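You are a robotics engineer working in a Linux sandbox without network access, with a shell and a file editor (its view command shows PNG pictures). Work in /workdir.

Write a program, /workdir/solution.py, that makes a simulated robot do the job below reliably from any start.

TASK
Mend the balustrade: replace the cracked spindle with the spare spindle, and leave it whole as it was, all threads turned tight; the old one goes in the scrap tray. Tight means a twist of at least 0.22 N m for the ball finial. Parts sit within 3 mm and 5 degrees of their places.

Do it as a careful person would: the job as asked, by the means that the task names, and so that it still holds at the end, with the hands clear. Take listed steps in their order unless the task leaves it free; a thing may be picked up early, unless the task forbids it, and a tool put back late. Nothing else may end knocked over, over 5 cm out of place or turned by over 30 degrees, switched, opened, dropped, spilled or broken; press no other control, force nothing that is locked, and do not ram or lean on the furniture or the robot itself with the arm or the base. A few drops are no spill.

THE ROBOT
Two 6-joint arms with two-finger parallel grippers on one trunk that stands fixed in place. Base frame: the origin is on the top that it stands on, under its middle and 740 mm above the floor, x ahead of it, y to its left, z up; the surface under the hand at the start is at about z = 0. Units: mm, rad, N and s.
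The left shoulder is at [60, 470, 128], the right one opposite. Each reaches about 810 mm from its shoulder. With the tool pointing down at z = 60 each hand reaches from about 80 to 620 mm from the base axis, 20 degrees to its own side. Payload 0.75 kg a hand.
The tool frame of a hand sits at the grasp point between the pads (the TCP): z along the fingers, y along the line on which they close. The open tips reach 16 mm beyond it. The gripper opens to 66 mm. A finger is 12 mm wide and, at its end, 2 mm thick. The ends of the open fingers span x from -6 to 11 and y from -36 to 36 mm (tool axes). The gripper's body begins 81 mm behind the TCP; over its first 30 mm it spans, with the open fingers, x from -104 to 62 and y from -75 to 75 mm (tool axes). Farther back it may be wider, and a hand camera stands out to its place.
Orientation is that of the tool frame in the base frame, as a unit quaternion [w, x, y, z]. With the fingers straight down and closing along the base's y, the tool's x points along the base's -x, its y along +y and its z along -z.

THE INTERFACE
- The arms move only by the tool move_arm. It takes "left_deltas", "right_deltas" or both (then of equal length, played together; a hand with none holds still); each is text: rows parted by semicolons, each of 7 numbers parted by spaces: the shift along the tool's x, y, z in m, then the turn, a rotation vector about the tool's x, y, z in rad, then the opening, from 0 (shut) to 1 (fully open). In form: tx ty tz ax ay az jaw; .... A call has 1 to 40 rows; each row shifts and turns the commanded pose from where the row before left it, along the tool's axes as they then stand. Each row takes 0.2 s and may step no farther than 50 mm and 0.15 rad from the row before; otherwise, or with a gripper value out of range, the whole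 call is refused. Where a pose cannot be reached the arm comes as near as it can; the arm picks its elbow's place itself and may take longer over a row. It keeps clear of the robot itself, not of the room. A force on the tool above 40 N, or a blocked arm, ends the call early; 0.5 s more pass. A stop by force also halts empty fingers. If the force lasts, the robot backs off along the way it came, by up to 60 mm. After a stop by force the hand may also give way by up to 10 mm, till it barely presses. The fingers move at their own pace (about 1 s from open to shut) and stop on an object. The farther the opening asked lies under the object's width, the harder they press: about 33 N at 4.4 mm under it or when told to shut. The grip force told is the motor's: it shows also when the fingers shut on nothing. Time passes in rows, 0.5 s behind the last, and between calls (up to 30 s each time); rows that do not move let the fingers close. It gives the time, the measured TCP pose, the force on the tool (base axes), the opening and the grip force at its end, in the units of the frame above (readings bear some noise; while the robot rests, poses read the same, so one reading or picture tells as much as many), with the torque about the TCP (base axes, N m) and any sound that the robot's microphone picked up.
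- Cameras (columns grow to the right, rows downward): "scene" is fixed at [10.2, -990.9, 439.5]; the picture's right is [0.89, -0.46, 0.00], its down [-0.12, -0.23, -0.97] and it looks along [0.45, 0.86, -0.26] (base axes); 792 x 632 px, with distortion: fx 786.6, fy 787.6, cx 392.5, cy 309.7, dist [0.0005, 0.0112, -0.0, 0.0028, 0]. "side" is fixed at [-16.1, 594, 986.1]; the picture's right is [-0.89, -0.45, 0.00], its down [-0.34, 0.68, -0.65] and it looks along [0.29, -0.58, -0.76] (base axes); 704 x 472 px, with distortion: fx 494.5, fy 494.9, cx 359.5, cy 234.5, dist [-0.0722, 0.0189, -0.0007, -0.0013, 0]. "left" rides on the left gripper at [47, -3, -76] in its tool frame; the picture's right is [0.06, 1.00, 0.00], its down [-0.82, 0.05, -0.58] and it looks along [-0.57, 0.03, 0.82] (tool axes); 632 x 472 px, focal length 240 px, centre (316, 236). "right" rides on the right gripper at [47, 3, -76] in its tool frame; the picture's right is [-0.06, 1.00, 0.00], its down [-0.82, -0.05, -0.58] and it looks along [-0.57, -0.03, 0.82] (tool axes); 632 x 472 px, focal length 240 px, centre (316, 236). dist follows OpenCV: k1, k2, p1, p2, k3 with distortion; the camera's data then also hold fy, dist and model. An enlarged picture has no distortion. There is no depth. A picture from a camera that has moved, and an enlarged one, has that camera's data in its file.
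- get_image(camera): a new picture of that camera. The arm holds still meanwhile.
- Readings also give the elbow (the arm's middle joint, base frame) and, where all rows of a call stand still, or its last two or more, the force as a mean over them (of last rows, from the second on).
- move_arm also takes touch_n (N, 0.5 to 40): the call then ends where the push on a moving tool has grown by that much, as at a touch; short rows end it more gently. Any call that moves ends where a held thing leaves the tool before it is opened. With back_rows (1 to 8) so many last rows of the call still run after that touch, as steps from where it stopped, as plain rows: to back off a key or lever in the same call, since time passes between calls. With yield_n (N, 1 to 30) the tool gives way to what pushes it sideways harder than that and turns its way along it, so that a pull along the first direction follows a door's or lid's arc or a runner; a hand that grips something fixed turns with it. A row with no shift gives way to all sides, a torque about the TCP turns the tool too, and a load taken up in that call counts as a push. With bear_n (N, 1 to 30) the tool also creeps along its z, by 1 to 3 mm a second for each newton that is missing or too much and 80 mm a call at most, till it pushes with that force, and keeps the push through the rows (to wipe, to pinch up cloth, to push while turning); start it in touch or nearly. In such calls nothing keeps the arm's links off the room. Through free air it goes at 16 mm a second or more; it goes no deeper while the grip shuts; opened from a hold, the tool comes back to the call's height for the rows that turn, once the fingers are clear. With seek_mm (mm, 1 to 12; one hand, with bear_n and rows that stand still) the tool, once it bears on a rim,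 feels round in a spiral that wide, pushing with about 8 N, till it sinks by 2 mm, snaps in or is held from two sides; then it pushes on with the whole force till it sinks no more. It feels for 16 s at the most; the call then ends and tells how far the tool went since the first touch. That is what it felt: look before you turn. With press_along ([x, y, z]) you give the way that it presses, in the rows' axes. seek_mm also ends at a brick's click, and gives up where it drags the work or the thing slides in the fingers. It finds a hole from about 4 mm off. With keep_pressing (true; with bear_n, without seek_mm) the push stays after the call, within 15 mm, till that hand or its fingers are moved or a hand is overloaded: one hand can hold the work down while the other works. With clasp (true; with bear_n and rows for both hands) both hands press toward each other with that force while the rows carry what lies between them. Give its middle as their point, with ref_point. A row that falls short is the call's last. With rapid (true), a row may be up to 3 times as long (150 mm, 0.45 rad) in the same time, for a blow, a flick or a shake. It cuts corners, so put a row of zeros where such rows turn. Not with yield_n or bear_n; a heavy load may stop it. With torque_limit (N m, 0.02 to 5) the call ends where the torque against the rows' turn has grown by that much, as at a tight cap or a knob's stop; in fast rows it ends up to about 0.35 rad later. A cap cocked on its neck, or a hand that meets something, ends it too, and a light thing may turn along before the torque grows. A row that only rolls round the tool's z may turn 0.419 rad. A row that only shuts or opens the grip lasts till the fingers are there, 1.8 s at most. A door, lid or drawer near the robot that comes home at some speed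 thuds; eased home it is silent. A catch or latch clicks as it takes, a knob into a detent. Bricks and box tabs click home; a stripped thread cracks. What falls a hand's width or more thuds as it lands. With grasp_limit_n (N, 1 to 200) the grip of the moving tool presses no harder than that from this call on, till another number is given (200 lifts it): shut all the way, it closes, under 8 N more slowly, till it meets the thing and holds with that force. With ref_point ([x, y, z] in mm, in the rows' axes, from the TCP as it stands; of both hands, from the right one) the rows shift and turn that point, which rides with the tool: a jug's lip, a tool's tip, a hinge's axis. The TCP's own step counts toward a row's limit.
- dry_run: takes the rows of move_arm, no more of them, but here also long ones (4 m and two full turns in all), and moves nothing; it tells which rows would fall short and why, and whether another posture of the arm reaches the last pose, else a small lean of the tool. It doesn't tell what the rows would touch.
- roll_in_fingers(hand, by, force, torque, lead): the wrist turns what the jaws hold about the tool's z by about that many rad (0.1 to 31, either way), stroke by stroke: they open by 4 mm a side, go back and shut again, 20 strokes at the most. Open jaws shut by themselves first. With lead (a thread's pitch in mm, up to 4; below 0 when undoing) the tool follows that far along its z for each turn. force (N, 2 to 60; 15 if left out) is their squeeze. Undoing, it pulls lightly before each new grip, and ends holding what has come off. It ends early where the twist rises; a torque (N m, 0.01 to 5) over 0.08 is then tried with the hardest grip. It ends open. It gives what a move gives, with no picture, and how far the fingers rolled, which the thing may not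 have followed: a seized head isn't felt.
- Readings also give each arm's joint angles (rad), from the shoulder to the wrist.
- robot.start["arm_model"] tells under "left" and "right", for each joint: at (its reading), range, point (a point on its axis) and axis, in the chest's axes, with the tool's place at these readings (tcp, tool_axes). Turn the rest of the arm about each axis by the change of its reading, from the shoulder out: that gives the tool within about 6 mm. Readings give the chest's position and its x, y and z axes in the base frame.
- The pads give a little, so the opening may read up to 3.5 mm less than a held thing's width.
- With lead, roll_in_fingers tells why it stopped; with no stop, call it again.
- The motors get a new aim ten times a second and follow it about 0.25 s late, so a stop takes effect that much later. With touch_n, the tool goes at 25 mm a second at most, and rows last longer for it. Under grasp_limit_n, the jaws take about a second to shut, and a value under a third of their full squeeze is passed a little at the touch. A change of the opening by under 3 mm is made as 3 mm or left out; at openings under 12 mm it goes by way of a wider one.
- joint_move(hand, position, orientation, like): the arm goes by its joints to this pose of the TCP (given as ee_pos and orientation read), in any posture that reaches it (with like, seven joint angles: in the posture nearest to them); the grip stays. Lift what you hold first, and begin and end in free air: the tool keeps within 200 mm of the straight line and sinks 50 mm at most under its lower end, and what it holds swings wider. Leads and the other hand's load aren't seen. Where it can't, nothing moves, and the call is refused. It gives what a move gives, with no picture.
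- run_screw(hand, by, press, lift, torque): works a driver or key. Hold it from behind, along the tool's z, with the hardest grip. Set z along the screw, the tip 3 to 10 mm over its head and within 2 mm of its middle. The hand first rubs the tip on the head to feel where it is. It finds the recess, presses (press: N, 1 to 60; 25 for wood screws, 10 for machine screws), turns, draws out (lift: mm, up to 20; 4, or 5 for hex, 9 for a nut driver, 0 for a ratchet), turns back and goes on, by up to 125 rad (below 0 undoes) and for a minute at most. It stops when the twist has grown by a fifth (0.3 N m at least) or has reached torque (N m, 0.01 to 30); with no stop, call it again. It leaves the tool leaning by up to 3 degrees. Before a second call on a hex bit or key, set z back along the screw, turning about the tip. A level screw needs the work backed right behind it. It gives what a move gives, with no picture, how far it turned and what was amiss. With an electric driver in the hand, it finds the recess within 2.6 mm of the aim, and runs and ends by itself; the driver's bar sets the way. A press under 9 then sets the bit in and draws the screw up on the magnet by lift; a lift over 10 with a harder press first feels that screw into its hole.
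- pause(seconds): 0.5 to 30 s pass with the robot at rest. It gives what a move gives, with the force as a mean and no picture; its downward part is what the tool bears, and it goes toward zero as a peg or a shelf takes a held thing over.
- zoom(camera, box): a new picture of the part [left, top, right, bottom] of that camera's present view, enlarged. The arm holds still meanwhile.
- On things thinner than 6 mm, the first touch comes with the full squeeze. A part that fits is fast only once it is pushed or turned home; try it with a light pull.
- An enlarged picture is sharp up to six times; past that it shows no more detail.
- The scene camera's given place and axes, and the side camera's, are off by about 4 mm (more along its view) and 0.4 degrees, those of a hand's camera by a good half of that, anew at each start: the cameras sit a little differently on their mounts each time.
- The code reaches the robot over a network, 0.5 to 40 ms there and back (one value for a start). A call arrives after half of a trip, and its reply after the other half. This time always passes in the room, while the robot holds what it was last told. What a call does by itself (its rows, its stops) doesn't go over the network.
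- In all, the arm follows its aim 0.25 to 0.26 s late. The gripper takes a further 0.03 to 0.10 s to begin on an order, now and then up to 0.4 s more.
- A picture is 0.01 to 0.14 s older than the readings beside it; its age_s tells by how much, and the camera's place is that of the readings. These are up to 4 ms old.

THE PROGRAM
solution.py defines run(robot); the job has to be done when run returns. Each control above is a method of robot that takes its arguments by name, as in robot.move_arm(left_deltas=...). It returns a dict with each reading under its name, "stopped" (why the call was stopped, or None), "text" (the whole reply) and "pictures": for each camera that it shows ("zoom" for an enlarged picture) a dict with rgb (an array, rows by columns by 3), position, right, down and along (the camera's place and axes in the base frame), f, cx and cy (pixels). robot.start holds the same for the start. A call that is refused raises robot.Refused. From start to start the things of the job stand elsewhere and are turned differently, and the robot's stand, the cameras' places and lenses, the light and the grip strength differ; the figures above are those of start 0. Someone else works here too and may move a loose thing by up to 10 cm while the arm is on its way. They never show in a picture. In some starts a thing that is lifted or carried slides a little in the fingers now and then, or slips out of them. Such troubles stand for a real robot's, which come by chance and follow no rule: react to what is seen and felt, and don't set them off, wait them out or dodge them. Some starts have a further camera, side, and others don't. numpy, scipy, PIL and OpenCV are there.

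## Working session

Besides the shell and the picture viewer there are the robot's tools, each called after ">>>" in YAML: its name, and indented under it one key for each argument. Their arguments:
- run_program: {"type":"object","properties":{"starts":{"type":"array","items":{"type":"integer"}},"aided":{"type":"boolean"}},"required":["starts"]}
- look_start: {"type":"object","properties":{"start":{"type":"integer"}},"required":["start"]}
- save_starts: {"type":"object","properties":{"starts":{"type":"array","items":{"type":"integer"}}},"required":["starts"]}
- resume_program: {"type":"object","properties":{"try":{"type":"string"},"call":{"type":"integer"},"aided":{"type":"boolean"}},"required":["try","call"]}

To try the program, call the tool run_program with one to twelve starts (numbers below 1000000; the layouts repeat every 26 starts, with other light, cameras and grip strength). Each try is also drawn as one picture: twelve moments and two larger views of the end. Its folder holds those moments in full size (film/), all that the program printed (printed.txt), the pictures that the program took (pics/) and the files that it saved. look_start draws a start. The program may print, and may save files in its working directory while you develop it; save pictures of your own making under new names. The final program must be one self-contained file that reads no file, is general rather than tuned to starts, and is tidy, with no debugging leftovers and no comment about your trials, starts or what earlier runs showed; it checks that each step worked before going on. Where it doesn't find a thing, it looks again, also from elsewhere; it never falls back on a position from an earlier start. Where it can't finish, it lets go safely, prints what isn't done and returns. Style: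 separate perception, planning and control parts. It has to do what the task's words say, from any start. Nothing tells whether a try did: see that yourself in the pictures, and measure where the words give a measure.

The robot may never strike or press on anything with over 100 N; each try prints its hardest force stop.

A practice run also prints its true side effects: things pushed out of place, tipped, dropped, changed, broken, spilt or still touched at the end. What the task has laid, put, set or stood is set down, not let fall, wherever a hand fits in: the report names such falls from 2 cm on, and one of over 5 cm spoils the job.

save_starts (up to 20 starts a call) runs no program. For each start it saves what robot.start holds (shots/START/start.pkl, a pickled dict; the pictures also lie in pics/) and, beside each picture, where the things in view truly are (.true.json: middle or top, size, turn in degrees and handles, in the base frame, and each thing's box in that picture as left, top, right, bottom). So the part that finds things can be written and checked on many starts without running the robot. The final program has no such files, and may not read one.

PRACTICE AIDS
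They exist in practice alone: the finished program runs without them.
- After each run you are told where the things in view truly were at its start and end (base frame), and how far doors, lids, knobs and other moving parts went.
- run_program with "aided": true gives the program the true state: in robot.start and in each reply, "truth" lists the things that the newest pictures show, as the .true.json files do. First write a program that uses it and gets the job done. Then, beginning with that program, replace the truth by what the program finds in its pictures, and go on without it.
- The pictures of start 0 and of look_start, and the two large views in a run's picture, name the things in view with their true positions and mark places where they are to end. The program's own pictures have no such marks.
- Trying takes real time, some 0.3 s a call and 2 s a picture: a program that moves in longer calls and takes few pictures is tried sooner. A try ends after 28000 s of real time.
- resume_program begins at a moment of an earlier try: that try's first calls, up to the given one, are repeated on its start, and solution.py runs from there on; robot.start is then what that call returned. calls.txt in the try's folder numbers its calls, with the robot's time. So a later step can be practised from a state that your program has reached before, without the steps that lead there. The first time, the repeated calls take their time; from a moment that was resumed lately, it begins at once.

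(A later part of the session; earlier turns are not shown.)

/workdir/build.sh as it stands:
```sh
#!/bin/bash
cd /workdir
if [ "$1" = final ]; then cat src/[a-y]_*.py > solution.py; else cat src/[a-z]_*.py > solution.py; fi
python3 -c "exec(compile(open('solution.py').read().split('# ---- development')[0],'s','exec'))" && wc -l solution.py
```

View /tmp/m.png

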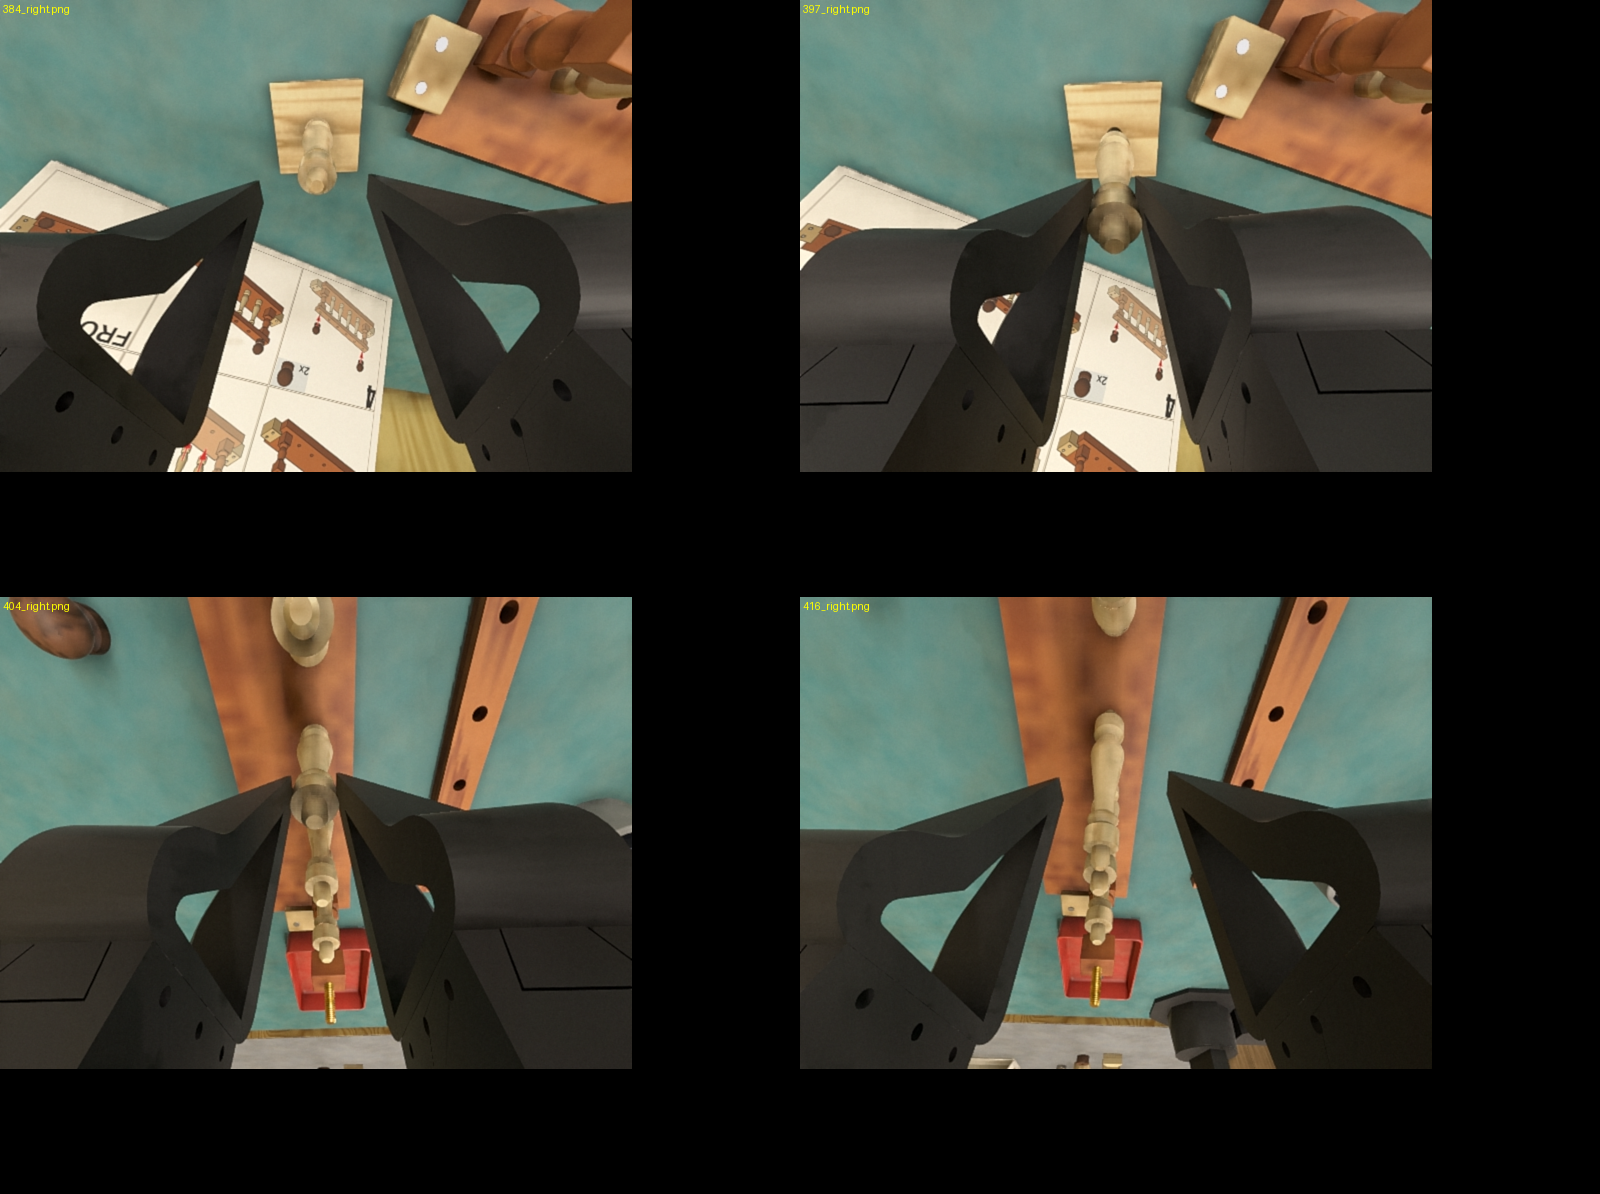

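```bash
cd /workdir && cat src/h_arm.py
```

```text
# ======================================================================================
# Control
# ======================================================================================


class Trouble(Exception):
    """A step did not work."""


class Lost(Trouble):
    """A part is no longer where it was thought to be."""

    def __init__(self, part, reason):
        super().__init__(f'the {part.name} {reason}')
        self.part = part


# Which parts of the pose (shift x, y, z, turn x, y, z) a move corrects from the readings.
FREE, BLIND = np.ones(6), np.zeros(6)
GUIDED, STEERED = np.array([1, 1, 0, 1, 1, 1]), np.array([1, 1, 0, 0, 0, 1])


class Arm:
    """Moves one tool to true poses in the work frame, in spite of its joints' friction."""
    FULL_GAP = 66.0

    def __init__(self, robot, side):
        self.robot, self.side, self.sign = robot, side, 1 if side == 'left' else -1
        chest = frame(robot.start['chest position'], np.array(robot.start['chest axes']).T)
        self.kinematics = Kinematics(robot.start['arm_model'][side], chest)
        self.calibration = Calibration(self.kinematics, np.eye(4))
        self.opening, self.squeeze = self.FULL_GAP, 200
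        self.lead, self.roughness = np.zeros(6), np.ones(6)
        self.note(robot.start)
        self.aimed = self.reading

    def note(self, reply):
        w, *xyz = reply[f'{self.side}_orientation']
        self.reading = frame(reply[f'{self.side}_ee_pos'], Rotation.from_quat([*xyz, w]).as_matrix())
        self.gap = reply[f'{self.side}_finger_gap']
        self.push, self.torque = reply[f'{self.side}_ft_force'][2], reply[f'{self.side}_moment'][2]
        self.stopped = reply['stopped']

    @property
    def pose(self):
        return self.calibration.true(self.reading)

    def angles(self, reading):
        return self.kinematics.solve(reading, False)

    def reaches(self, *poses):
        return all(self.kinematics.solve(self.calibration.aim(pose)) is not None for pose in poses)

    def shoulder(self):
        return apply(self.calibration.base(), self.kinematics.shoulder)

    def bearing(self, point):
        """The heading from the shoulder to a point: facing that way, the wrist is in the middle of its range."""
        away = point - self.shoulder()
        return np.arctan2(away[1], away[0])

    def inward(self):
        """The heading along the rail that leads away from this arm."""
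        return np.copysign(90 * DEG, self.bearing(np.zeros(3)))

    def between(self, start, end, pace):
        """Readings along a straight line, turning the way that the wrist allows."""
        roll = self.angles(end)[5] - self.angles(start)[5]
        roll *= np.sign(self.kinematics.axes[5] @ self.kinematics.home[:3, 2])
        swing = rotvec(end[:3, :3] @ rot_z(-roll) @ start[:3, :3].T)
        shift = end[:3, 3] - start[:3, 3]
        turn = np.linalg.norm(swing + roll * start[:3, 2]) + 0.3 * np.linalg.norm(swing)
        count = int(np.ceil(max(np.linalg.norm(shift) / pace, turn / 0.11, 1e-6)))
        return [frame(start[:3, 3] + share * shift, rot(share * swing) @ start[:3, :3] @ rot_z(share * roll))
                for share in np.arange(1, count + 1) / count]

    def line(self, start, end):
        """Roughly the poses that a move between two poses passes."""
        base = self.calibration.base()
        return [base @ pose for pose in self.between(inverse(base) @ start, inverse(base) @ end, 15)]

    def friction(self, reading):
        """By how much each joint trails its command; the shoulder's friction grows with its load."""
        stretch = np.linalg.norm(reading[:2, 3] - self.kinematics.shoulder[:2])
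        return self.roughness * [3.5, np.clip(0.04 * stretch - 7, 4, 14), 5.5, 1.2, 1.2, 4.0] / 1000

    def command(self, reading):
        """What the motors are told for the arm to stand at this reading."""
        return nudged(reading, self.kinematics.jacobian(self.angles(reading)) @ (self.lead * self.friction(reading)))

    def row(self, step=np.eye(4)):
        numbers = [*step[:3, 3] / 1000, *rotvec(step[:3, :3]), self.opening / self.FULL_GAP]
        return ' '.join(f'{number:.6f}' for number in numbers)

    def play(self, rows, **options):
        for first in range(0, len(rows), 40):
            deltas = {f'{self.side}_deltas': '; '.join(rows[first:first + 40])}
            self.note(self.robot.move_arm(**deltas, grasp_limit_n=self.squeeze, **options))
            if self.stopped:
                self.lead, self.aimed = np.zeros(6), self.reading
                return

    def move(self, *poses, pace=30.0, mode=FREE):
        """Go through the poses in straight lines, at `pace` mm a row."""
        last = nudged(self.aimed, mode * difference(self.reading, self.aimed))
        rows, told, start = [], self.command(last), self.angles(last)
        for pose in poses:
            for reading in self.between(last, self.calibration.aim(pose), pace):
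                self.lead = np.clip(self.lead + (self.angles(reading) - self.angles(last)) / 0.0025, -1, 1)
                rows.append(self.row(inverse(told) @ self.command(reading)))
                last, told = reading, self.command(reading)
        self.aimed = last
        self.play(rows + [self.row()] * (len(rows) > 2))
        if self.stopped:
            raise Trouble(f'the {self.side} arm was stopped: {self.stopped}')
        if mode is FREE and np.abs(self.angles(last) - start).max() < 0.06:
            short = (self.angles(last) - self.angles(self.reading)) * self.lead * (np.abs(self.lead) > 0.9)
            growth = 1 + 0.12 * np.clip(short / self.friction(last), -1, 1)
            self.roughness = np.clip(self.roughness * growth, 0.6, 1.8)

    def miss(self, pose):
        """How far the tool is from a pose, in mm and degrees."""
        step = difference(pose, self.pose)
        return np.linalg.norm(step[:3]), np.linalg.norm(step[3:]) / DEG

    def settle(self, pose, within=(2.0, 0.8), tries=4):
        """Correct the tool's pose in free air until it is near enough."""
        for _ in range(tries):
            if np.all(np.less(self.miss(pose), within)):
                return
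            self.move(pose, pace=15)

    def approach(self, pose, distances=(16, 9, 5, 2, 0)):
        """Close in along the fingers in short steps, so that the joints keep turning one way."""
        for distance in distances:
            self.move(backed(pose, distance), pace=12)

    def sink(self, start, depth, mode=GUIDED, force=4.0):
        """Go down from a pose in short steps, until the tool meets something or is told to be `depth` lower."""
        heights, idle = [self.pose[2, 3]] * 5, self.push
        for count, step in enumerate(np.arange(2.0, depth + 1, 2)):
            self.move(shifted(start, -step * UP), pace=4, mode=mode)
            heights.append(self.pose[2, 3])
            pressing = self.push - idle > force and heights[-3] - heights[-1] < 1.5
            if count and pressing or count > 3 and heights[-6] - heights[-1] < 2:
                return

    def set_jaws(self, opening, squeeze=200):
        self.opening, self.squeeze = opening, squeeze
        self.play([self.row()] * 3)

    def twist(self, angle, rise=0.0, step=0.35, **options):
        """Turn the downward tool anticlockwise about its own axis while it rises."""
        count = int(np.ceil(abs(angle) / step))
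        self.aimed = self.aimed @ frame((0, 0, -rise), rot_z(-angle))
        self.play([self.row(frame((0, 0, -rise / count), rot_z(-angle / count)))] * count, **options)


class Hand(Arm):
    """An arm with its camera and what it holds."""

    def __init__(self, robot, side):
        self.load, self.grip = None, np.eye(4)
        self.mount, self.table = CAMERA_MOUNTS[side], np.zeros(3)
        super().__init__(robot, side)

    def snap(self):
        return View(self.robot.get_image(camera=self.side)['pictures'][self.side])

    def play(self, rows, **options):
        super().play(rows, **options)
        if self.load:
            self.load.pose = self.pose @ self.grip
        if self.load and self.gap < 0.6 * self.load.width:
            part, self.load = self.load, None
            raise Lost(part, 'slipped out of the fingers')

    def take(self, part, squeeze=200):
        self.set_jaws(0, squeeze)
        if not -6 < self.gap - part.width < 4:
            self.set_jaws(min(part.width + 24, self.FULL_GAP))
            raise Lost(part, 'did not come between the fingers')
        part.measured = False
        self.load, self.grip = part, inverse(self.pose) @ part.pose

    def holds_aslant(self):
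        return self.grip[2, 2] > -np.cos(12 * DEG)

    def let_go(self):
        part, self.load = self.load, None
        self.set_jaws(part.width + 20)

    def back_off(self, height=45.0):
        self.move(shifted(self.pose, height * UP), pace=15)

    def ease_off(self):
        """Stop pressing, and come up a little the way the tool went down."""
        self.move(shifted(self.calibration.true(self.aimed), 12 * UP), pace=5, mode=BLIND)

    def rise(self, height):
        """Draw the load straight up, pulling harder step by step if it sticks."""
        start = self.pose
        for step in (*range(4, int(height), 6), height, height):
            if self.pose[2, 3] < start[2, 3] + step - 3:
                self.move(shifted(start, min(step, self.pose[2, 3] - start[2, 3] + 8) * UP), pace=6)
        self.settle(shifted(start, height * UP), (3, 1.5), 3)
        if self.pose[2, 3] < start[2, 3] + height - 6:
            raise Trouble(f'the {self.load.name} is stuck')

    def comes_up(self):
        """Try the load with a light pull, and ease off again if it is fast."""
        before, aimed = self.pose, self.calibration.true(self.aimed)
        self.move(shifted(before, 6 * UP), mode=BLIND)
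        if self.pose[2, 3] > before[2, 3] + 1.5:
            return True
        self.move(aimed, mode=BLIND)
        return False
```

```bash
cd /workdir && cat src/e_scene.py
```

```text
# ======================================================================================
# Perception: keeping track of the scene
# ======================================================================================


class Room:
    """A map of the table in the work frame: where bare top has been seen, and how tall things are elsewhere."""
    CELL, REACH, TALL = 5.0, 750.0, 285.0
    LEVELS = np.array([0.0, 28.0, 46.0, 100.0, 150.0, 184.0])

    def __init__(self):
        line = spaced(-self.REACH, self.REACH, self.CELL)
        self.spots = np.stack([*np.meshgrid(line, line), np.zeros((len(line), len(line)))], -1)
        self.bare = np.zeros(self.spots.shape[:2], bool)
        self.bodies = self.to_parts = self.to_unknown = None

    def learn(self, sight):
        near = np.linalg.norm(self.spots - sight.camera[:3, 3], axis=-1) < 2 * sight.camera[2, 3]
        self.bare[near] |= sight.likeness('table', self.spots[near]) > 0.3

    def cells(self, points):
        return np.clip((points[..., :2] + self.REACH) / self.CELL, 0, len(self.bare) - 1).astype(np.int32)

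    def cover(self, points, margin):
        mask, outline = np.zeros(self.bare.shape, np.uint8), cv2.convexHull(self.cells(points))
        cv2.fillConvexPoly(mask, outline, 1)
        return cv2.polylines(mask, [outline], True, 1, 1 + int(2 * margin / self.CELL)) > 0

    def furnish(self, bodies, keep_out):
        """Work out how far each cell is from unknown ground and, level by level, from any taller part."""
        unknown = cv2.morphologyEx(np.uint8(~self.bare), cv2.MORPH_OPEN, np.ones((4, 4), np.uint8)) > 0
        heights = np.zeros(unknown.shape)
        for hull in (apply(body.pose, shape.hull()) for body in bodies for shape in body.shapes):
            heights = np.maximum(heights, self.cover(hull, 0) * hull[:, 2].max())
            shade = unknown & self.cover(hull, 25)
            heights, unknown = np.maximum(heights, 10 * shade), unknown & ~shade
        for hull in keep_out:
            unknown |= self.cover(hull, 0)
        maps = [cv2.distanceTransform(np.uint8(free), cv2.DIST_L2, 5)
                for free in (~unknown, *(heights <= level for level in self.LEVELS))]
        maps = np.minimum(maps, len(heights)) * self.CELL
        self.bodies, self.to_unknown, self.to_parts = bodies, maps[0], maps[1:]

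    def clearances(self, points, headroom=10.0):
        """The least level distance of each set of points from parts, and from unknown ground, which counts as tall."""
        column, row = np.moveaxis(self.cells(points), -1, 0)
        level = np.maximum(np.searchsorted(self.LEVELS, points[..., 2] - headroom) - 1, 0)
        unknown = np.where(points[..., 2] > self.TALL + headroom, np.inf, self.to_unknown[row, column])
        return self.to_parts[level, row, column].min(-1), unknown.min(-1)

    def clearance(self, points, headroom=10.0):
        return np.minimum(*self.clearances(points, headroom))

    def brushing(self, points, margin=4.0):
        """By how much in all the points come within a margin of the boxes that bound the parts' shapes."""
        total = 0.0
        for body in self.bodies:
            local = apply(inverse(body.pose), points)
            for hull in (shape.hull() for shape in body.shapes):
                outside = np.linalg.norm(local - np.clip(local, hull.min(0), hull.max(0)), axis=1)
                total += np.maximum(margin - outside, 0).sum()
        return total

    def free_places(self):
        return self.spots[::2, ::2][np.minimum(self.to_parts[0], self.to_unknown)[::2, ::2] > 25]


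def is_home(part):
    """Whether both ends of a seated part are where they belong."""
    ends = [[0, y, 0] for y in POSTS] if isinstance(part, Rail) else np.zeros((1, 3))
    miss = np.abs(apply(part.pose, ends) - apply(part.seat, ends))
    return bool(np.all(miss < [2.5, 2.5, {Rail: 2, Finial: 3, Spindle: 4}[type(part)]])
                and np.allclose(part.seat[:3, 3], part.home[:3, 3]))


def rail_evidence(sight, pose, others):
    """From -2 (the rail is not there) over 0 (an end is out of sight) to 2 (both ends and any holes show).

    Its long edges and its row of holes alone would also fit one hole further on."""
    flat = tilt(pose) < 45 * DEG

    def wooden(sight, reach):
        patch = np.array([[x, reach + y, 16 if flat else 8] for x in (-9, -3, 3, 9) for y in (-2, 2)])
        points = apply(pose, [patch, patch * [1, -1, 1]])
        return np.mean(sight.likeness('wood', points) - sight.likeness('table', points), axis=1)

    holes = sight.likeness('wood', apply(pose, [[0, y, 16] for y in (*POSTS, *SEATS)]))
    if flat and holes.mean() > 0 or wooden(sight.past(others), 180).max() > 1:
        return -2
    return wooden(sight, 158).min()


class Scene:
    """What is known about the parts, kept up to date from the hands' pictures."""

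    def __init__(self):
        self.frame = Part('balustrade', FRAME, seated=True)
        self.rail = Rail('rail', RAIL, frame((0, 0, POST_TOP)), seated=True)
        self.finials = [Finial('finial', FINIAL, frame((0, y, RAIL_TOP)), seated=True) for y in POSTS]
        self.spindles = [Spindle('spindle', spindle('pale'), frame((0, y, BASE_TOP)), seated=True) for y in SEATS]
        self.spare, self.cracked = Spindle('spare spindle', spindle('pale')), None
        self.block = Container('block with the spare', BLOCK + spindle('pale', BLOCK_TOP), np.pi / 2)
        self.tray = Container('tray', TRAY, np.pi)
        self.parts = [self.frame, self.rail, *self.finials, *self.spindles]
        for part in self.spindles:
            part.measured = False
        self.room, self.keep_out, self.hint = Room(), [], None

    def others(self, *left_out):
        return [part for part in self.parts if part not in left_out]

    def add(self, part):
        self.parts = self.others(part) + [part]

    def lose(self, part):
        part.seated, part.measured, part.dropped = False, False, True
        self.parts = self.others(part)

    def room_without(self, part, reserved=()):
        self.room.furnish([*self.others(part), *reserved], self.keep_out)
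        return self.room

    def place_tool(self, hand, view, reading):
        """Find where a picture was taken from, and let the arm learn from it."""
        expected = hand.calibration.true(reading)
        tool, covariance, fit = locate_tool(view, hand.mount, expected, hand.calibration.doubt(reading), self.parts)
        if fit.share < 0.5 or fit.matched < 60:
            return expected
        hand.calibration.learn(reading, tool, covariance)
        return tool

    def sight(self, hand, view, tool):
        sight = Sight(view, tool @ hand.mount, hand.table)
        self.room.learn(sight)
        return sight

    def look(self, hand):
        view = hand.snap()
        hide_fingers(view, hand.mount, hand.gap)
        return self.sight(hand, view, self.place_tool(hand, view, hand.reading))

    def tie(self, hand, shots):
        """From a first round of (view, reading), learn the hand's camera and where the balustrade stands."""
        hand.mount = fit_mount([view for view, _ in shots], CAMERA_MOUNTS[hand.side], hand.gap)
        for view, _ in shots:
            hide_fingers(view, hand.mount, hand.gap)
        hand.table = table_tone([(view, reading @ hand.mount) for view, reading in shots])
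        whole, doubt = FRAME + [Box([0, 0, POST_TOP + 8], [32, 336, 16], 'wood')], np.diag(spread(10, 2) ** 2)
        guesses, fits = [], []
        for k, (view, reading) in enumerate(shots):
            sight = Sight(view, reading @ hand.mount, hand.table)
            guesses += [(*found, k) for found in search(sight, whole, (270, 0), 300, np.eye(4), 2 * np.pi)]
        for _, pose, k in sorted(guesses, key=lambda guess: -guess[0])[:6]:
            view, reading = shots[k]
            tool, _, fit = locate_tool(view, hand.mount, inverse(pose) @ reading, doubt, self.parts)
            fits.append((fit.matched * fit.share ** 2, k, tool))
        quality, k, tool = max(fits, key=lambda fit: fit[0], default=(0, 0, None))
        if quality < 60:
            return False
        axes = rot_z(heading(tool @ inverse(shots[k][1])))
        place = frame((tool[:3, 3] - axes @ shots[k][1][:3, 3]) * [1, 1, 0], axes)
        hand.calibration = Calibration(hand.kinematics, place)
        hand.calibration.learn(shots[k][1], tool, np.diag(spread(2, 0.5) ** 2))
        for view, reading in shots[k:] + shots[:k]:
            self.place_tool(hand, view, reading)
        self.keep_out = [apply(hand.calibration.base(), ROBOT_GROUND)]
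        return True

    def match(self, sight, part, pose, spreads, reaches=(14, 8, 5, 3, 3), strict=False):
        """Fit a resting part from a guess at its pose. Gives the pose and its support.

        The support is 0 if the part is not there or, when strict, if the picture leaves its place in doubt."""
        pivot = frame(part.middle, rot_z(heading(pose)))
        pose, fit = refine([sight], Body(part.shapes, pose), self.others(part), spreads, reaches, pivot)
        doubt = np.max(np.sqrt(fit.covariance.diagonal()[:2]) * spreads[:2])
        if fit.share < 0.55 or fit.matched < 15 or strict and doubt > 1:
            return pose, 0
        if part is self.rail and rail_evidence(sight, pose, self.others(part)) < (0.4 if strict else -0.6):
            return pose, 0
        return pose, fit.matched * fit.share

    def leeway(self, part, shift, turn):
        """How far a resting part may be from a guess: one that has fallen may lie askew."""
        if part.dropped:
            return spread((shift, shift, 2.5), (turn, 0 if isinstance(part, Rail) else turn, turn))
        return spread((shift, shift, 1.0), (0, 0, turn if part.stand[1] else 0))

    def settle_on(self, part, pose):
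        """Take a measured pose as the part's, keeping track of which of its like ends is which."""
        if part.stand[1]:
            turn = heading(part.pose) - heading(pose)
            pose = pose @ frame(axes=rot_z(turn - wrapped(turn, part.stand[1])))
        part.pose = pose if part.dropped else shifted(pose, -pose[2, 3] * UP)
        self.add(part)

    def spot(self, sights, part, centre, radius):
        """Find a loose part near a place. The likeliest guess is kept as a hint for a closer look."""
        tall = [Body([shape], other.pose) for other in self.others(part) for shape in other.shapes
                if apply(other.pose, shape.hull())[:, 2].max() > 40]
        guesses = [(score, pose, sight) for sight in (sight.past(tall) for sight in sights) for rest in part.rests()
                   for score, pose in search(sight, part.shapes, centre, radius, *rest) if score > 0.2]
        guesses, found = sorted(guesses, key=lambda guess: -guess[0])[:8], []
        self.hint = guesses[0][1] if guesses and guesses[0][0] > 0.35 else None
        for score, pose, sight in guesses:
            pose, support = self.match(sight, part, pose, self.leeway(part, 8, 5), strict=True)
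            if support:
                found.append((score * support, pose))
        if found:
            self.settle_on(part, max(found, key=lambda option: option[0])[1])
        return bool(found)

    def spot_seated(self, sight, part):
        """Look whether a part sits in or on its seat, and measure how. A rail may sit one hole further on."""
        play = 0.6 if isinstance(part, Finial) else 1.5
        spreads, offsets = spread((play, play, 5), 0), [(0, 0, 0), (0, 0, 8)]
        if isinstance(part, Rail):
            spreads, offsets = spread((play, play, 5), (2, 1, 1)), [(0, 0, 0), (0, 0, 12), (0, 0, 24)]
            offsets += [(0, side * (SEATS[1] - SEATS[0]), 4) for side in (-1, 1)]
        fits = [self.match(sight, part, shifted(part.seat, offset), spreads) for offset in offsets]
        fits = [(support, pose) for pose, support in fits if support and pose[2, 3] > part.seat[2, 3] - 4]
        if fits:
            part.pose, part.seated, part.dropped = max(fits, key=lambda fit: fit[0])[1], True, False
            self.add(part)
        return bool(fits)

    def confirm(self, sight, part):
        """Check that a loose part is about where it is thought to be, and correct its place."""
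        pose, support = self.match(sight, part, part.pose, self.leeway(part, 3, 2), (8, 5, 3, 3))
        if support:
            self.settle_on(part, pose)
        return bool(support)

    def refresh(self, sight, load):
        """Follow the loose parts in view, and tell whether one of them has been moved."""
        moved = False
        for part in self.others(load):
            before = part.place
            in_view = sight.view.sees(sight.view.project(sight.camera, apply(part.pose, part.hull))).mean() > 0.7
            near = np.linalg.norm((part.place - sight.camera[:3, 3])[:2]) < 300
            if part.seated or not (in_view and near):
                continue
            if not self.match(sight, part, part.pose, self.leeway(part, 3, 2))[1]:
                moved |= self.spot([sight], part, before, 130) and np.linalg.norm(part.place - before) > 8
        return moved

    def check_load(self, hand):
        """Measure how the load sits in the fingers; it may have slid or swung about the line on which they close."""
        sight, part = self.look(hand), hand.load
        tool = sight.camera @ inverse(hand.mount)
        part.pose = tool @ hand.grip
        pivot = frame(inverse(hand.grip)[:3, 3], tool[:3, :3])
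        spreads = {Finial: spread((3, 0.6, 2), 0), Rail: spread((3, 0.6, 2), (1, 3, 1)),
                   Spindle: spread((2, 0.6, 0.3), (1, 5, 0))}[type(part)]
        fits = [refine([sight], part, self.others(part), spreads, pivot=pivot)]
        if fits[0][1].share < 0.7:
            for swing in {Finial: [0], Rail: range(-40, 41, 8), Spindle: range(-104, 105, 8)}[type(part)]:
                swung = Body(part.shapes, tool @ frame(axes=rot([0, swing * DEG, 0])) @ hand.grip)
                fits.append(refine([sight], swung, self.others(part), spreads, (20, 12, 6, 3, 3), pivot))
        pose, fit = max(fits, key=lambda found: found[1].matched * found[1].share)
        if fit.share > 0.55 and fit.matched > 20:
            part.pose, hand.grip = pose, inverse(tool) @ pose
        return sight

    def greyness(self, sight, part):
        """From -2 for a sound, pale spindle to 2 for a weathered, cracked one."""
        points = apply(part.pose, np.outer(np.arange(20, 100, 4), UP))
        return np.mean(sight.likeness('grey', points) - sight.likeness('pale', points))
```

```bash
cd /workdir && cat > solution.py <<'EOF'
def run(robot):
    s = robot.start
    r = robot.get_image(camera='right')
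    print('gap', r['right_finger_gap'], r['right_finger_force'], 'pos', r['right_ee_pos'], r['right_orientation'])
    print([t for t in r['truth'] if 'spare' in t['name']])
EOF
grep -n -E "load spare|took spare|fit_spare|TROUBLE|Lost" runs/022_start2054/log.txt | cut -c1-220; cat src/c_models.py
```

```text
209:[333] >> fit_spare
225:[347]   took spare spindle gap 17.0 grip [-0.2  1.1 94.8] rv[ -2.  179.6  -0.4] [0.8 0.9 1.5 0.7 1.1 0.6]
228:[354]   load spare [  92.4 -252.2   59.6] rv[ 0.3 -1.1 18.9] corr [-2.4 -0.5 -0. ] [-0.2 -1.1 -0. ] mid [  91.5 -252.6  108.6] spare spindle [  90. -253.  109.] yaw -71.0 tilt 0
233:[361]   load spare [  0.5 -30.9  48.5] rv[-1.   0.8 88.9] corr [2.2 0.1 0. ] [-0.   1.3  0. ] mid [  0.4 -29.9  97.5] spare spindle [  0. -30.  98.] yaw -1.0 tilt 1

# ======================================================================================
# Perception: the gripper and the parts of the job
# ======================================================================================

CAMERA_MOUNTS = {'left': frame((47.4, -2.8, -76.7), rot((-0.4904, -0.4618, 1.4594))),
                 'right': frame((47.1, 2.9, -76.5), rot((-0.4691, -0.4979, 1.5748)))}
# Straight edges of the finger on the tool's +y side, from its gripping face: tip, far side, back.
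FINGER_EDGES = np.array([[[5.8, 0.15, 16.4], [-1.2, 0.0, 15.95]],
                         [[-4.1, 0.66, 10.0], [-23.6, 6.06, -44.0]],
                         [[9.1, 4.5, 10.2], [15.45, 18.26, -21.2]]])
FINGER_HULLS = (np.array([[8.1, 0, 16.5], [-2.1, 0, 16.5], [8, 2, 16.5], [-29.7, 7.5, -61], [-25.7, 8, -71],
                          [22.3, 33, -55], [21.3, 6, -47]]),
                np.array([[x, y, z] for x, z in ((21.3, -46), (29.3, -49), (33.3, -56), (29.3, -69), (-20.7, -69))
                          for y in (6, 38)]))


def finger_points(points, side, gap):
    return points * [1, side, 1] + [0, side * gap / 2, 0]


def hide_fingers(view, mount, gap):
    """Mark the pixels that the hand's own fingers cover."""
    for side in (-1, 1):
        for hull in FINGER_HULLS:
            pixels = view.project(mount, finger_points(hull, side, gap))
            cv2.fillConvexPoly(view.blind, cv2.convexHull(np.round(pixels).astype(np.int32)), 1)
    view.blind = cv2.dilate(view.blind, np.ones((5, 5), np.uint8))


def fit_mount(views, mount, gap):
    """Where a hand's camera truly sits on its tool, from the edges of the fingers."""
    scale = spread(2.2, 0.2)

    def edges(view, camera, _):
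        points, ahead, inside = [], [], []
        for side in (-1, 1):
            for start, end in FINGER_EDGES:
                share = spaced(0, 1, 1.2 / np.linalg.norm(end - start))[:, None]
                points.append(finger_points(start + share * (end - start), side, gap))
                ahead.append(finger_points(start + (share + 0.01) * (end - start), side, gap))
                inside.append(finger_points(np.tile([6, 4, -10], (len(share), 1)), side, gap))
        pixels, ahead, inside = (view.project(camera, np.vstack(p)) for p in (points, ahead, inside))
        across = unit(ahead - pixels)[:, ::-1] * [1, -1]
        across *= np.sign(np.sum(across * (pixels - inside), 1))[:, None]
        return np.zeros(len(pixels), int), np.vstack(points), pixels, across, np.tile([0, 0, -0.8], (len(pixels), 1))

    def layout(values):
        return [nudged(mount, values * scale)] * len(views), [Body([], np.eye(4))]

    fit = fit_outlines(views, layout, 6, (30, 14, 6, 3, 3), edges=edges)
    return nudged(mount, fit.values * scale)


# The sizes of the parts. A spindle's heights count from the shoulder above its lower tenon.
BASE_TOP, POST_TOP, RAIL_TOP, STUD_TOP = 22.0, 122.0, 138.0, 148.0
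POSTS, SEATS = (-145.0, 145.0), (-87.0, -29.0, 29.0, 87.0)
BALL_HEIGHT, BALL_RADIUS = 26.3, 17.1
TENON, BELLY, COLLAR, HEAD = 13.0, 30.0, 93.0, 111.0
BLOCK_TOP, TRAY_FLOOR = 26.0, 4.0
SPINDLE_PROFILE = [(-13, 5), (0, 5), (0, 10.5), (11, 10.5), (15, 6.5), (30, 11), (66, 6), (77, 6), (82, 9), (86, 6),
                   (88, 9.5), (99, 9.5), (99, 5), (108, 5), (111, 2.8)]

FRAME = [Box([20, 0, 11], [100, 350, 22], 'wood'),
         *(Box([24.8, y, 16.75], [48, 39, 33.5], 'pale') for y in (-184.8, 184.8)),
         *(Box([0, y, z], [27, 27, 22], 'wood', False) for y in POSTS for z in (33, 111)),
         *(Lathe([0, y, 0], [(44, 12), (100, 12)], 'wood', False) for y in POSTS),
         *(Lathe([0, y, 0], [(POST_TOP, 4), (STUD_TOP, 4)], 'brass', False) for y in POSTS)]
RAIL = [Box([0, 0, 8], [32, 336, 16], 'wood'), *(Hole([0, y, 16], 5.55) for y in SEATS),
        *(Hole([0, y, 16], 4.55) for y in POSTS)]
FINIAL = [Ball([0, 0, BALL_HEIGHT], BALL_RADIUS, 'dark'), Lathe([0, 0, 0], [(0, 13.3), (8, 13.3), (10, 11)], 'dark')]
BLOCK = [Box([0, 0, 13], [70, 70, 26], 'pale')]
TRAY = [Box([0, 0, 2], [120, 200, 4], 'red'),
        *(Box([x, 0, 16.5], [3, 200, 33], 'red') for x in (-58.5, 58.5)),
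        *(Box([0, y, 16.5], [120, 3, 33], 'red') for y in (-98.5, 98.5))]
# The ground under the robot's own column, which leans back from the origin of its base frame.
ROBOT_GROUND = np.array([[x, y, 0] for x in (-405, 45) for y in (-45, 45)])


def spindle(stuff, foot=0.0):
    return [Lathe([0, 0, foot], SPINDLE_PROFILE, stuff)]


def lying(middle, height, slope):
    """The pose of a round thing that lies on its side."""
    return frame((0, -middle, height), rot([(slope - 90) * DEG, 0, 0]))


def on_table_or_base(*rests):
    return [(shifted(pose, level * UP), period) for pose, period in rests for level in (0, BASE_TOP)]


class Part(Body):
    """A thing of the job, with what is known of its state.

    `stand` and `falls` are its ways to rest on a level top, as (pose, the turn after which its looks repeat).
    A part is seated while a hole or a stud holds it in place; `seat` is where that is or last was."""
    stand, falls, width = (np.eye(4), 0.0), (), 0.0

    def __init__(self, name, shapes, home=np.eye(4), seated=False):
        super().__init__(shapes, home, measured=seated)
        self.name, self.home, self.seat = name, home, home
        self.seated, self.dropped = seated, False

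    @property
    def place(self):
        return self.pose[:3, 3]

    @property
    def hull(self):
        return np.vstack([shape.hull() for shape in self.shapes])

    @property
    def middle(self):
        return (self.hull.min(0) + self.hull.max(0)) / 2

    @property
    def lies(self):
        return tilt(self.pose) > 45 * DEG

    def rests(self):
        return self.falls if self.dropped else [self.stand]


class Container(Part):
    def __init__(self, name, shapes, period):
        super().__init__(name, shapes)
        self.stand = (np.eye(4), period)


class Rail(Part):
    stand, width = (np.eye(4), np.pi), 32.0
    falls = [*on_table_or_base(stand), (frame((-8, 0, 16), rot([0, 90 * DEG, 0])), np.pi)]


class Finial(Part):
    falls, width = on_table_or_base(Part.stand, (lying(21, 13.1, 9), 2 * np.pi)), 34.0


class Spindle(Part):
    falls, width = on_table_or_base((lying(49, 10.5, 0), 2 * np.pi), (frame(TENON * UP), 0.0)), 19.0
```

>>> resume_program:
  try: "021_start2054"
  call: 363
  aided: true

```text
start 2054: the program crashed; ended at 625 s after 1 calls; force stops 0; side effects: none; picture: runs/023_start2054/film.png
truly, at the start (base frame, mm): spindle middle [285.0, -13.0, 71.0], turned -90.0 degrees; spindle middle [285.0, -71.0, 71.0], turned -90.0 degrees; spare spindle middle [375.0, -353.0, 75.0], turned -71.0 degrees; spindle middle [285.0, -187.0, 71.0], turned -90.0 degrees; top rail middle [285.0, -100.0, 130.0], turned -90.0 degrees; ball finial middle [285.0, 45.0, 159.0], turned -90.0 degrees; ball finial middle [285.0, -245.0, 159.0], turned -90.0 degrees; cracked spindle middle [285.0, -129.0, 71.0], turned -90.0 degrees; gallery scrap top [285.0, 245.0, 4.0], turned -90.0 degrees; drilled block middle [375.0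, -353.0, 13.0], turned -71.0 degrees; scrap tray middle [285.0, 245.0, 18.0], turned -90.0 degrees; leaflet middle [616.0, -407.0, 133.0], turned -102.0 degrees
truly, at the end (base frame, mm): spindle middle [285.0, -13.0, 71.0], turned -90.0 degrees; spindle middle [285.0, -71.0, 71.0], turned -90.0 degrees; spare spindle middle [285.0, -130.0, 84.0], turned -13.0 degrees; spindle middle [285.0, -187.0, 71.0], turned -90.0 degrees; top rail middle [158.0, -110.0, 8.0], turned -90.0 degrees; ball finial middle [428.0, 112.0, 22.0], turned -14.0 degrees; ball finial middle [438.0, -207.0, 22.0], turned -14.0 degrees; cracked spindle middle [285.0, 251.0, 14.0], turned -3.0 degrees; gallery scrap top [285.0, 244.0, 4.0], turned -90.0 degrees; drilled block middle [374.0, -353.0, 13.0], turned -71.0 degrees; scrap tray middle [285.0, 244.0, 18.0], turned -90.0 degrees; leaflet middle [616.0, -407.0, 133.0], turned -102.0 degrees
Traceback (most recent call last):
  File "solution.py", line 4, in run
    print('gap', r['right_finger_gap'], r['right_finger_force'], 'pos', r['right_ee_pos'], r['right_orientation'])
                 ~^^^^^^^^^^^^^^^^^^^^
KeyError: 'right_finger_gap'
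```

```bash
cd /workdir && ./build.sh final; cat dev.py; cat src/d_search.py | sed -n '/^def locate_tool/,/^class Sight/p' | head -80; grep -n "^def \|^class " src/b_edges.py src/d_search.py src/f_kin.py
```

```text
2065 solution.py
import glob, pickle, json, sys, time
for _f in sorted(glob.glob('/workdir/src/[a-y]_*.py')): exec(compile(open(_f).read(),_f,'exec'))
np.set_printoptions(linewidth=200,suppress=True,precision=2)
def draw(view,camera,bodies,scale=2,edges=None,reach=3,box=None):
    im=cv2.resize(view.rgb.clip(0,255).astype('u1')[...,::-1].copy(),None,fx=scale,fy=scale,interpolation=cv2.INTER_CUBIC)
    bl=cv2.resize(view.blind,None,fx=scale,fy=scale,interpolation=cv2.INTER_NEAREST)>0
    im[bl]=(im[bl]*0.7+np.array([60,0,0])).astype('u1')
    o,l,p,a,w=(edges or expected_edges)(view,camera,bodies)
    off,st=find_edges(view,p,a,w,reach)
    for q,f,s in zip(p,off,st):
        c=(0,255,0) if s>0.3 and abs(f)<1.2 else (0,0,255) if s>0.3 else (255,0,255)
        cv2.circle(im,tuple(np.round(((q+.5)*scale-.5)*8).astype(int)),8,c,-1,cv2.LINE_AA,3)
    if box is not None: im=im[int(box[1]*scale):int(box[3]*scale),int(box[0]*scale):int(box[2]*scale)]
    return im
def tile(ims,cols,out='/workdir/pics/a.png'):
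    h=max(i.shape[0] for i in ims); w=max(i.shape[1] for i in ims); rows=(len(ims)+cols-1)//cols
    o=np.zeros((h*rows,w*cols,3),'u1')
    for k,i in enumerate(ims): o[k//cols*h:k//cols*h+i.shape[0],k%cols*w:k%cols*w+i.shape[1]]=i
    cv2.imwrite(out,o)
def rpose(r,h):
    q=r[h+'_orientation']; return frame(r[h+'_ee_pos'],Rotation.from_quat([q[1],q[2],q[3],q[0]]).as_matrix())
def loadpic(f):
    j=json.load(open(f[:-4]+'.json')); j['rgb']=cv2.imread(f)[...,::-1]; return j
def sights(run):
    out={}
    for n,side,rgb,f,c,cam,mount,gap,table,truth in pickle.load(open(sorted(glob.glob(f'/workdir/runs/{run}*/sights.pkl'))[0],'rb')):
        v=View(dict(rgb=rgb,f=f,cx=c[0]+.5,cy=c[1]+.5,right=[1,0,0],down=[0,1,0],along=[0,0,1],position=[0,0,0])); hide_fingers(v,mount,gap)
        s=Sight(v,cam,table); s.mount,s.truth,s.side,s.gap=mount,truth,side,gap; out[n]=s
    return out
def rect(s,origin,u,v,ur,vr,k=5,grid=10):
    U,V=np.meshgrid(np.arange(ur[0],ur[1],1/k),np.arange(vr[1],vr[0],-1/k))
    P=np.array(origin)+U[...,None]*np.array(u)+V[...,None]*np.array(v)
    im=cv2.remap(s.view.rgb,s.view.project(s.camera,P).astype('f4'),None,cv2.INTER_CUBIC).clip(0,255).astype('u1')[...,::-1].copy()
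    for a in range(int(np.ceil(ur[0]/grid))*grid,int(ur[1]),grid): x=int((a-ur[0])*k); im[::4,x]=255; cv2.putText(im,str(a),(x,10),0,.35,(0,255,255))
    for a in range(int(np.ceil(vr[0]/grid))*grid+grid,int(vr[1]),grid): y=int((vr[1]-a)*k); im[y,::4]=255; cv2.putText(im,str(a),(0,y),0,.35,(0,255,255))
    return im
def locate_tool(view, mount, tool, doubt, bodies):
    """The tool's pose in the work frame from the bodies that are in place, with its covariance and the fit."""
    root = np.linalg.cholesky(2 * doubt + np.diag(spread(1.0, 0.3) ** 2))
    blur = view.f * (np.linalg.norm(root[:3]) / 250 + np.linalg.norm(root[3:]))
    reaches = [reach for reach in (40, 25, 15, 8) if reach < 2.5 * blur] + [5, 3, 3]
    fit = fit_outlines([view], lambda values: ([nudged(tool, root @ values) @ mount], bodies), 6, reaches)
    return nudged(tool, root @ fit.values), root @ fit.covariance @ root.T, fit
src/b_edges.py:7:class Box:
src/b_edges.py:42:class Ball:
src/b_edges.py:65:class Lathe:
src/b_edges.py:127:class Hole:
src/b_edges.py:149:def ring(angles):
src/b_edges.py:153:def spaced(low, high, step):
src/b_edges.py:158:class Body:
src/b_edges.py:165:class View:
src/b_edges.py:209:def tones(rgb):
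src/b_edges.py:235:def first_hits(eye, rays, bodies):
src/b_edges.py:247:def expected_edges(view, camera, bodies, spacing=3.0):
src/b_edges.py:272:def find_edges(view, pixels, across, weights, reach):
src/b_edges.py:296:class Fit:
src/b_edges.py:304:def fit_outlines(views, layout, count, reaches=(10, 6, 3, 3), start=None, edges=expected_edges):
src/d_search.py:17:def table_tone(sights):
src/d_search.py:30:class Sight:
src/d_search.py:52:def top_samples(shapes, rest):
src/d_search.py:70:def search(sight, shapes, centre, radius, rest, period, count=3):
src/d_search.py:93:def refine(sights, body, others, spreads, reaches=(8, 5, 3, 3), pivot=np.eye(4)):
src/d_search.py:109:def locate_tool(view, mount, tool, doubt, bodies):
src/f_kin.py:8:class Kinematics:
src/f_kin.py:67:class Calibration:
```

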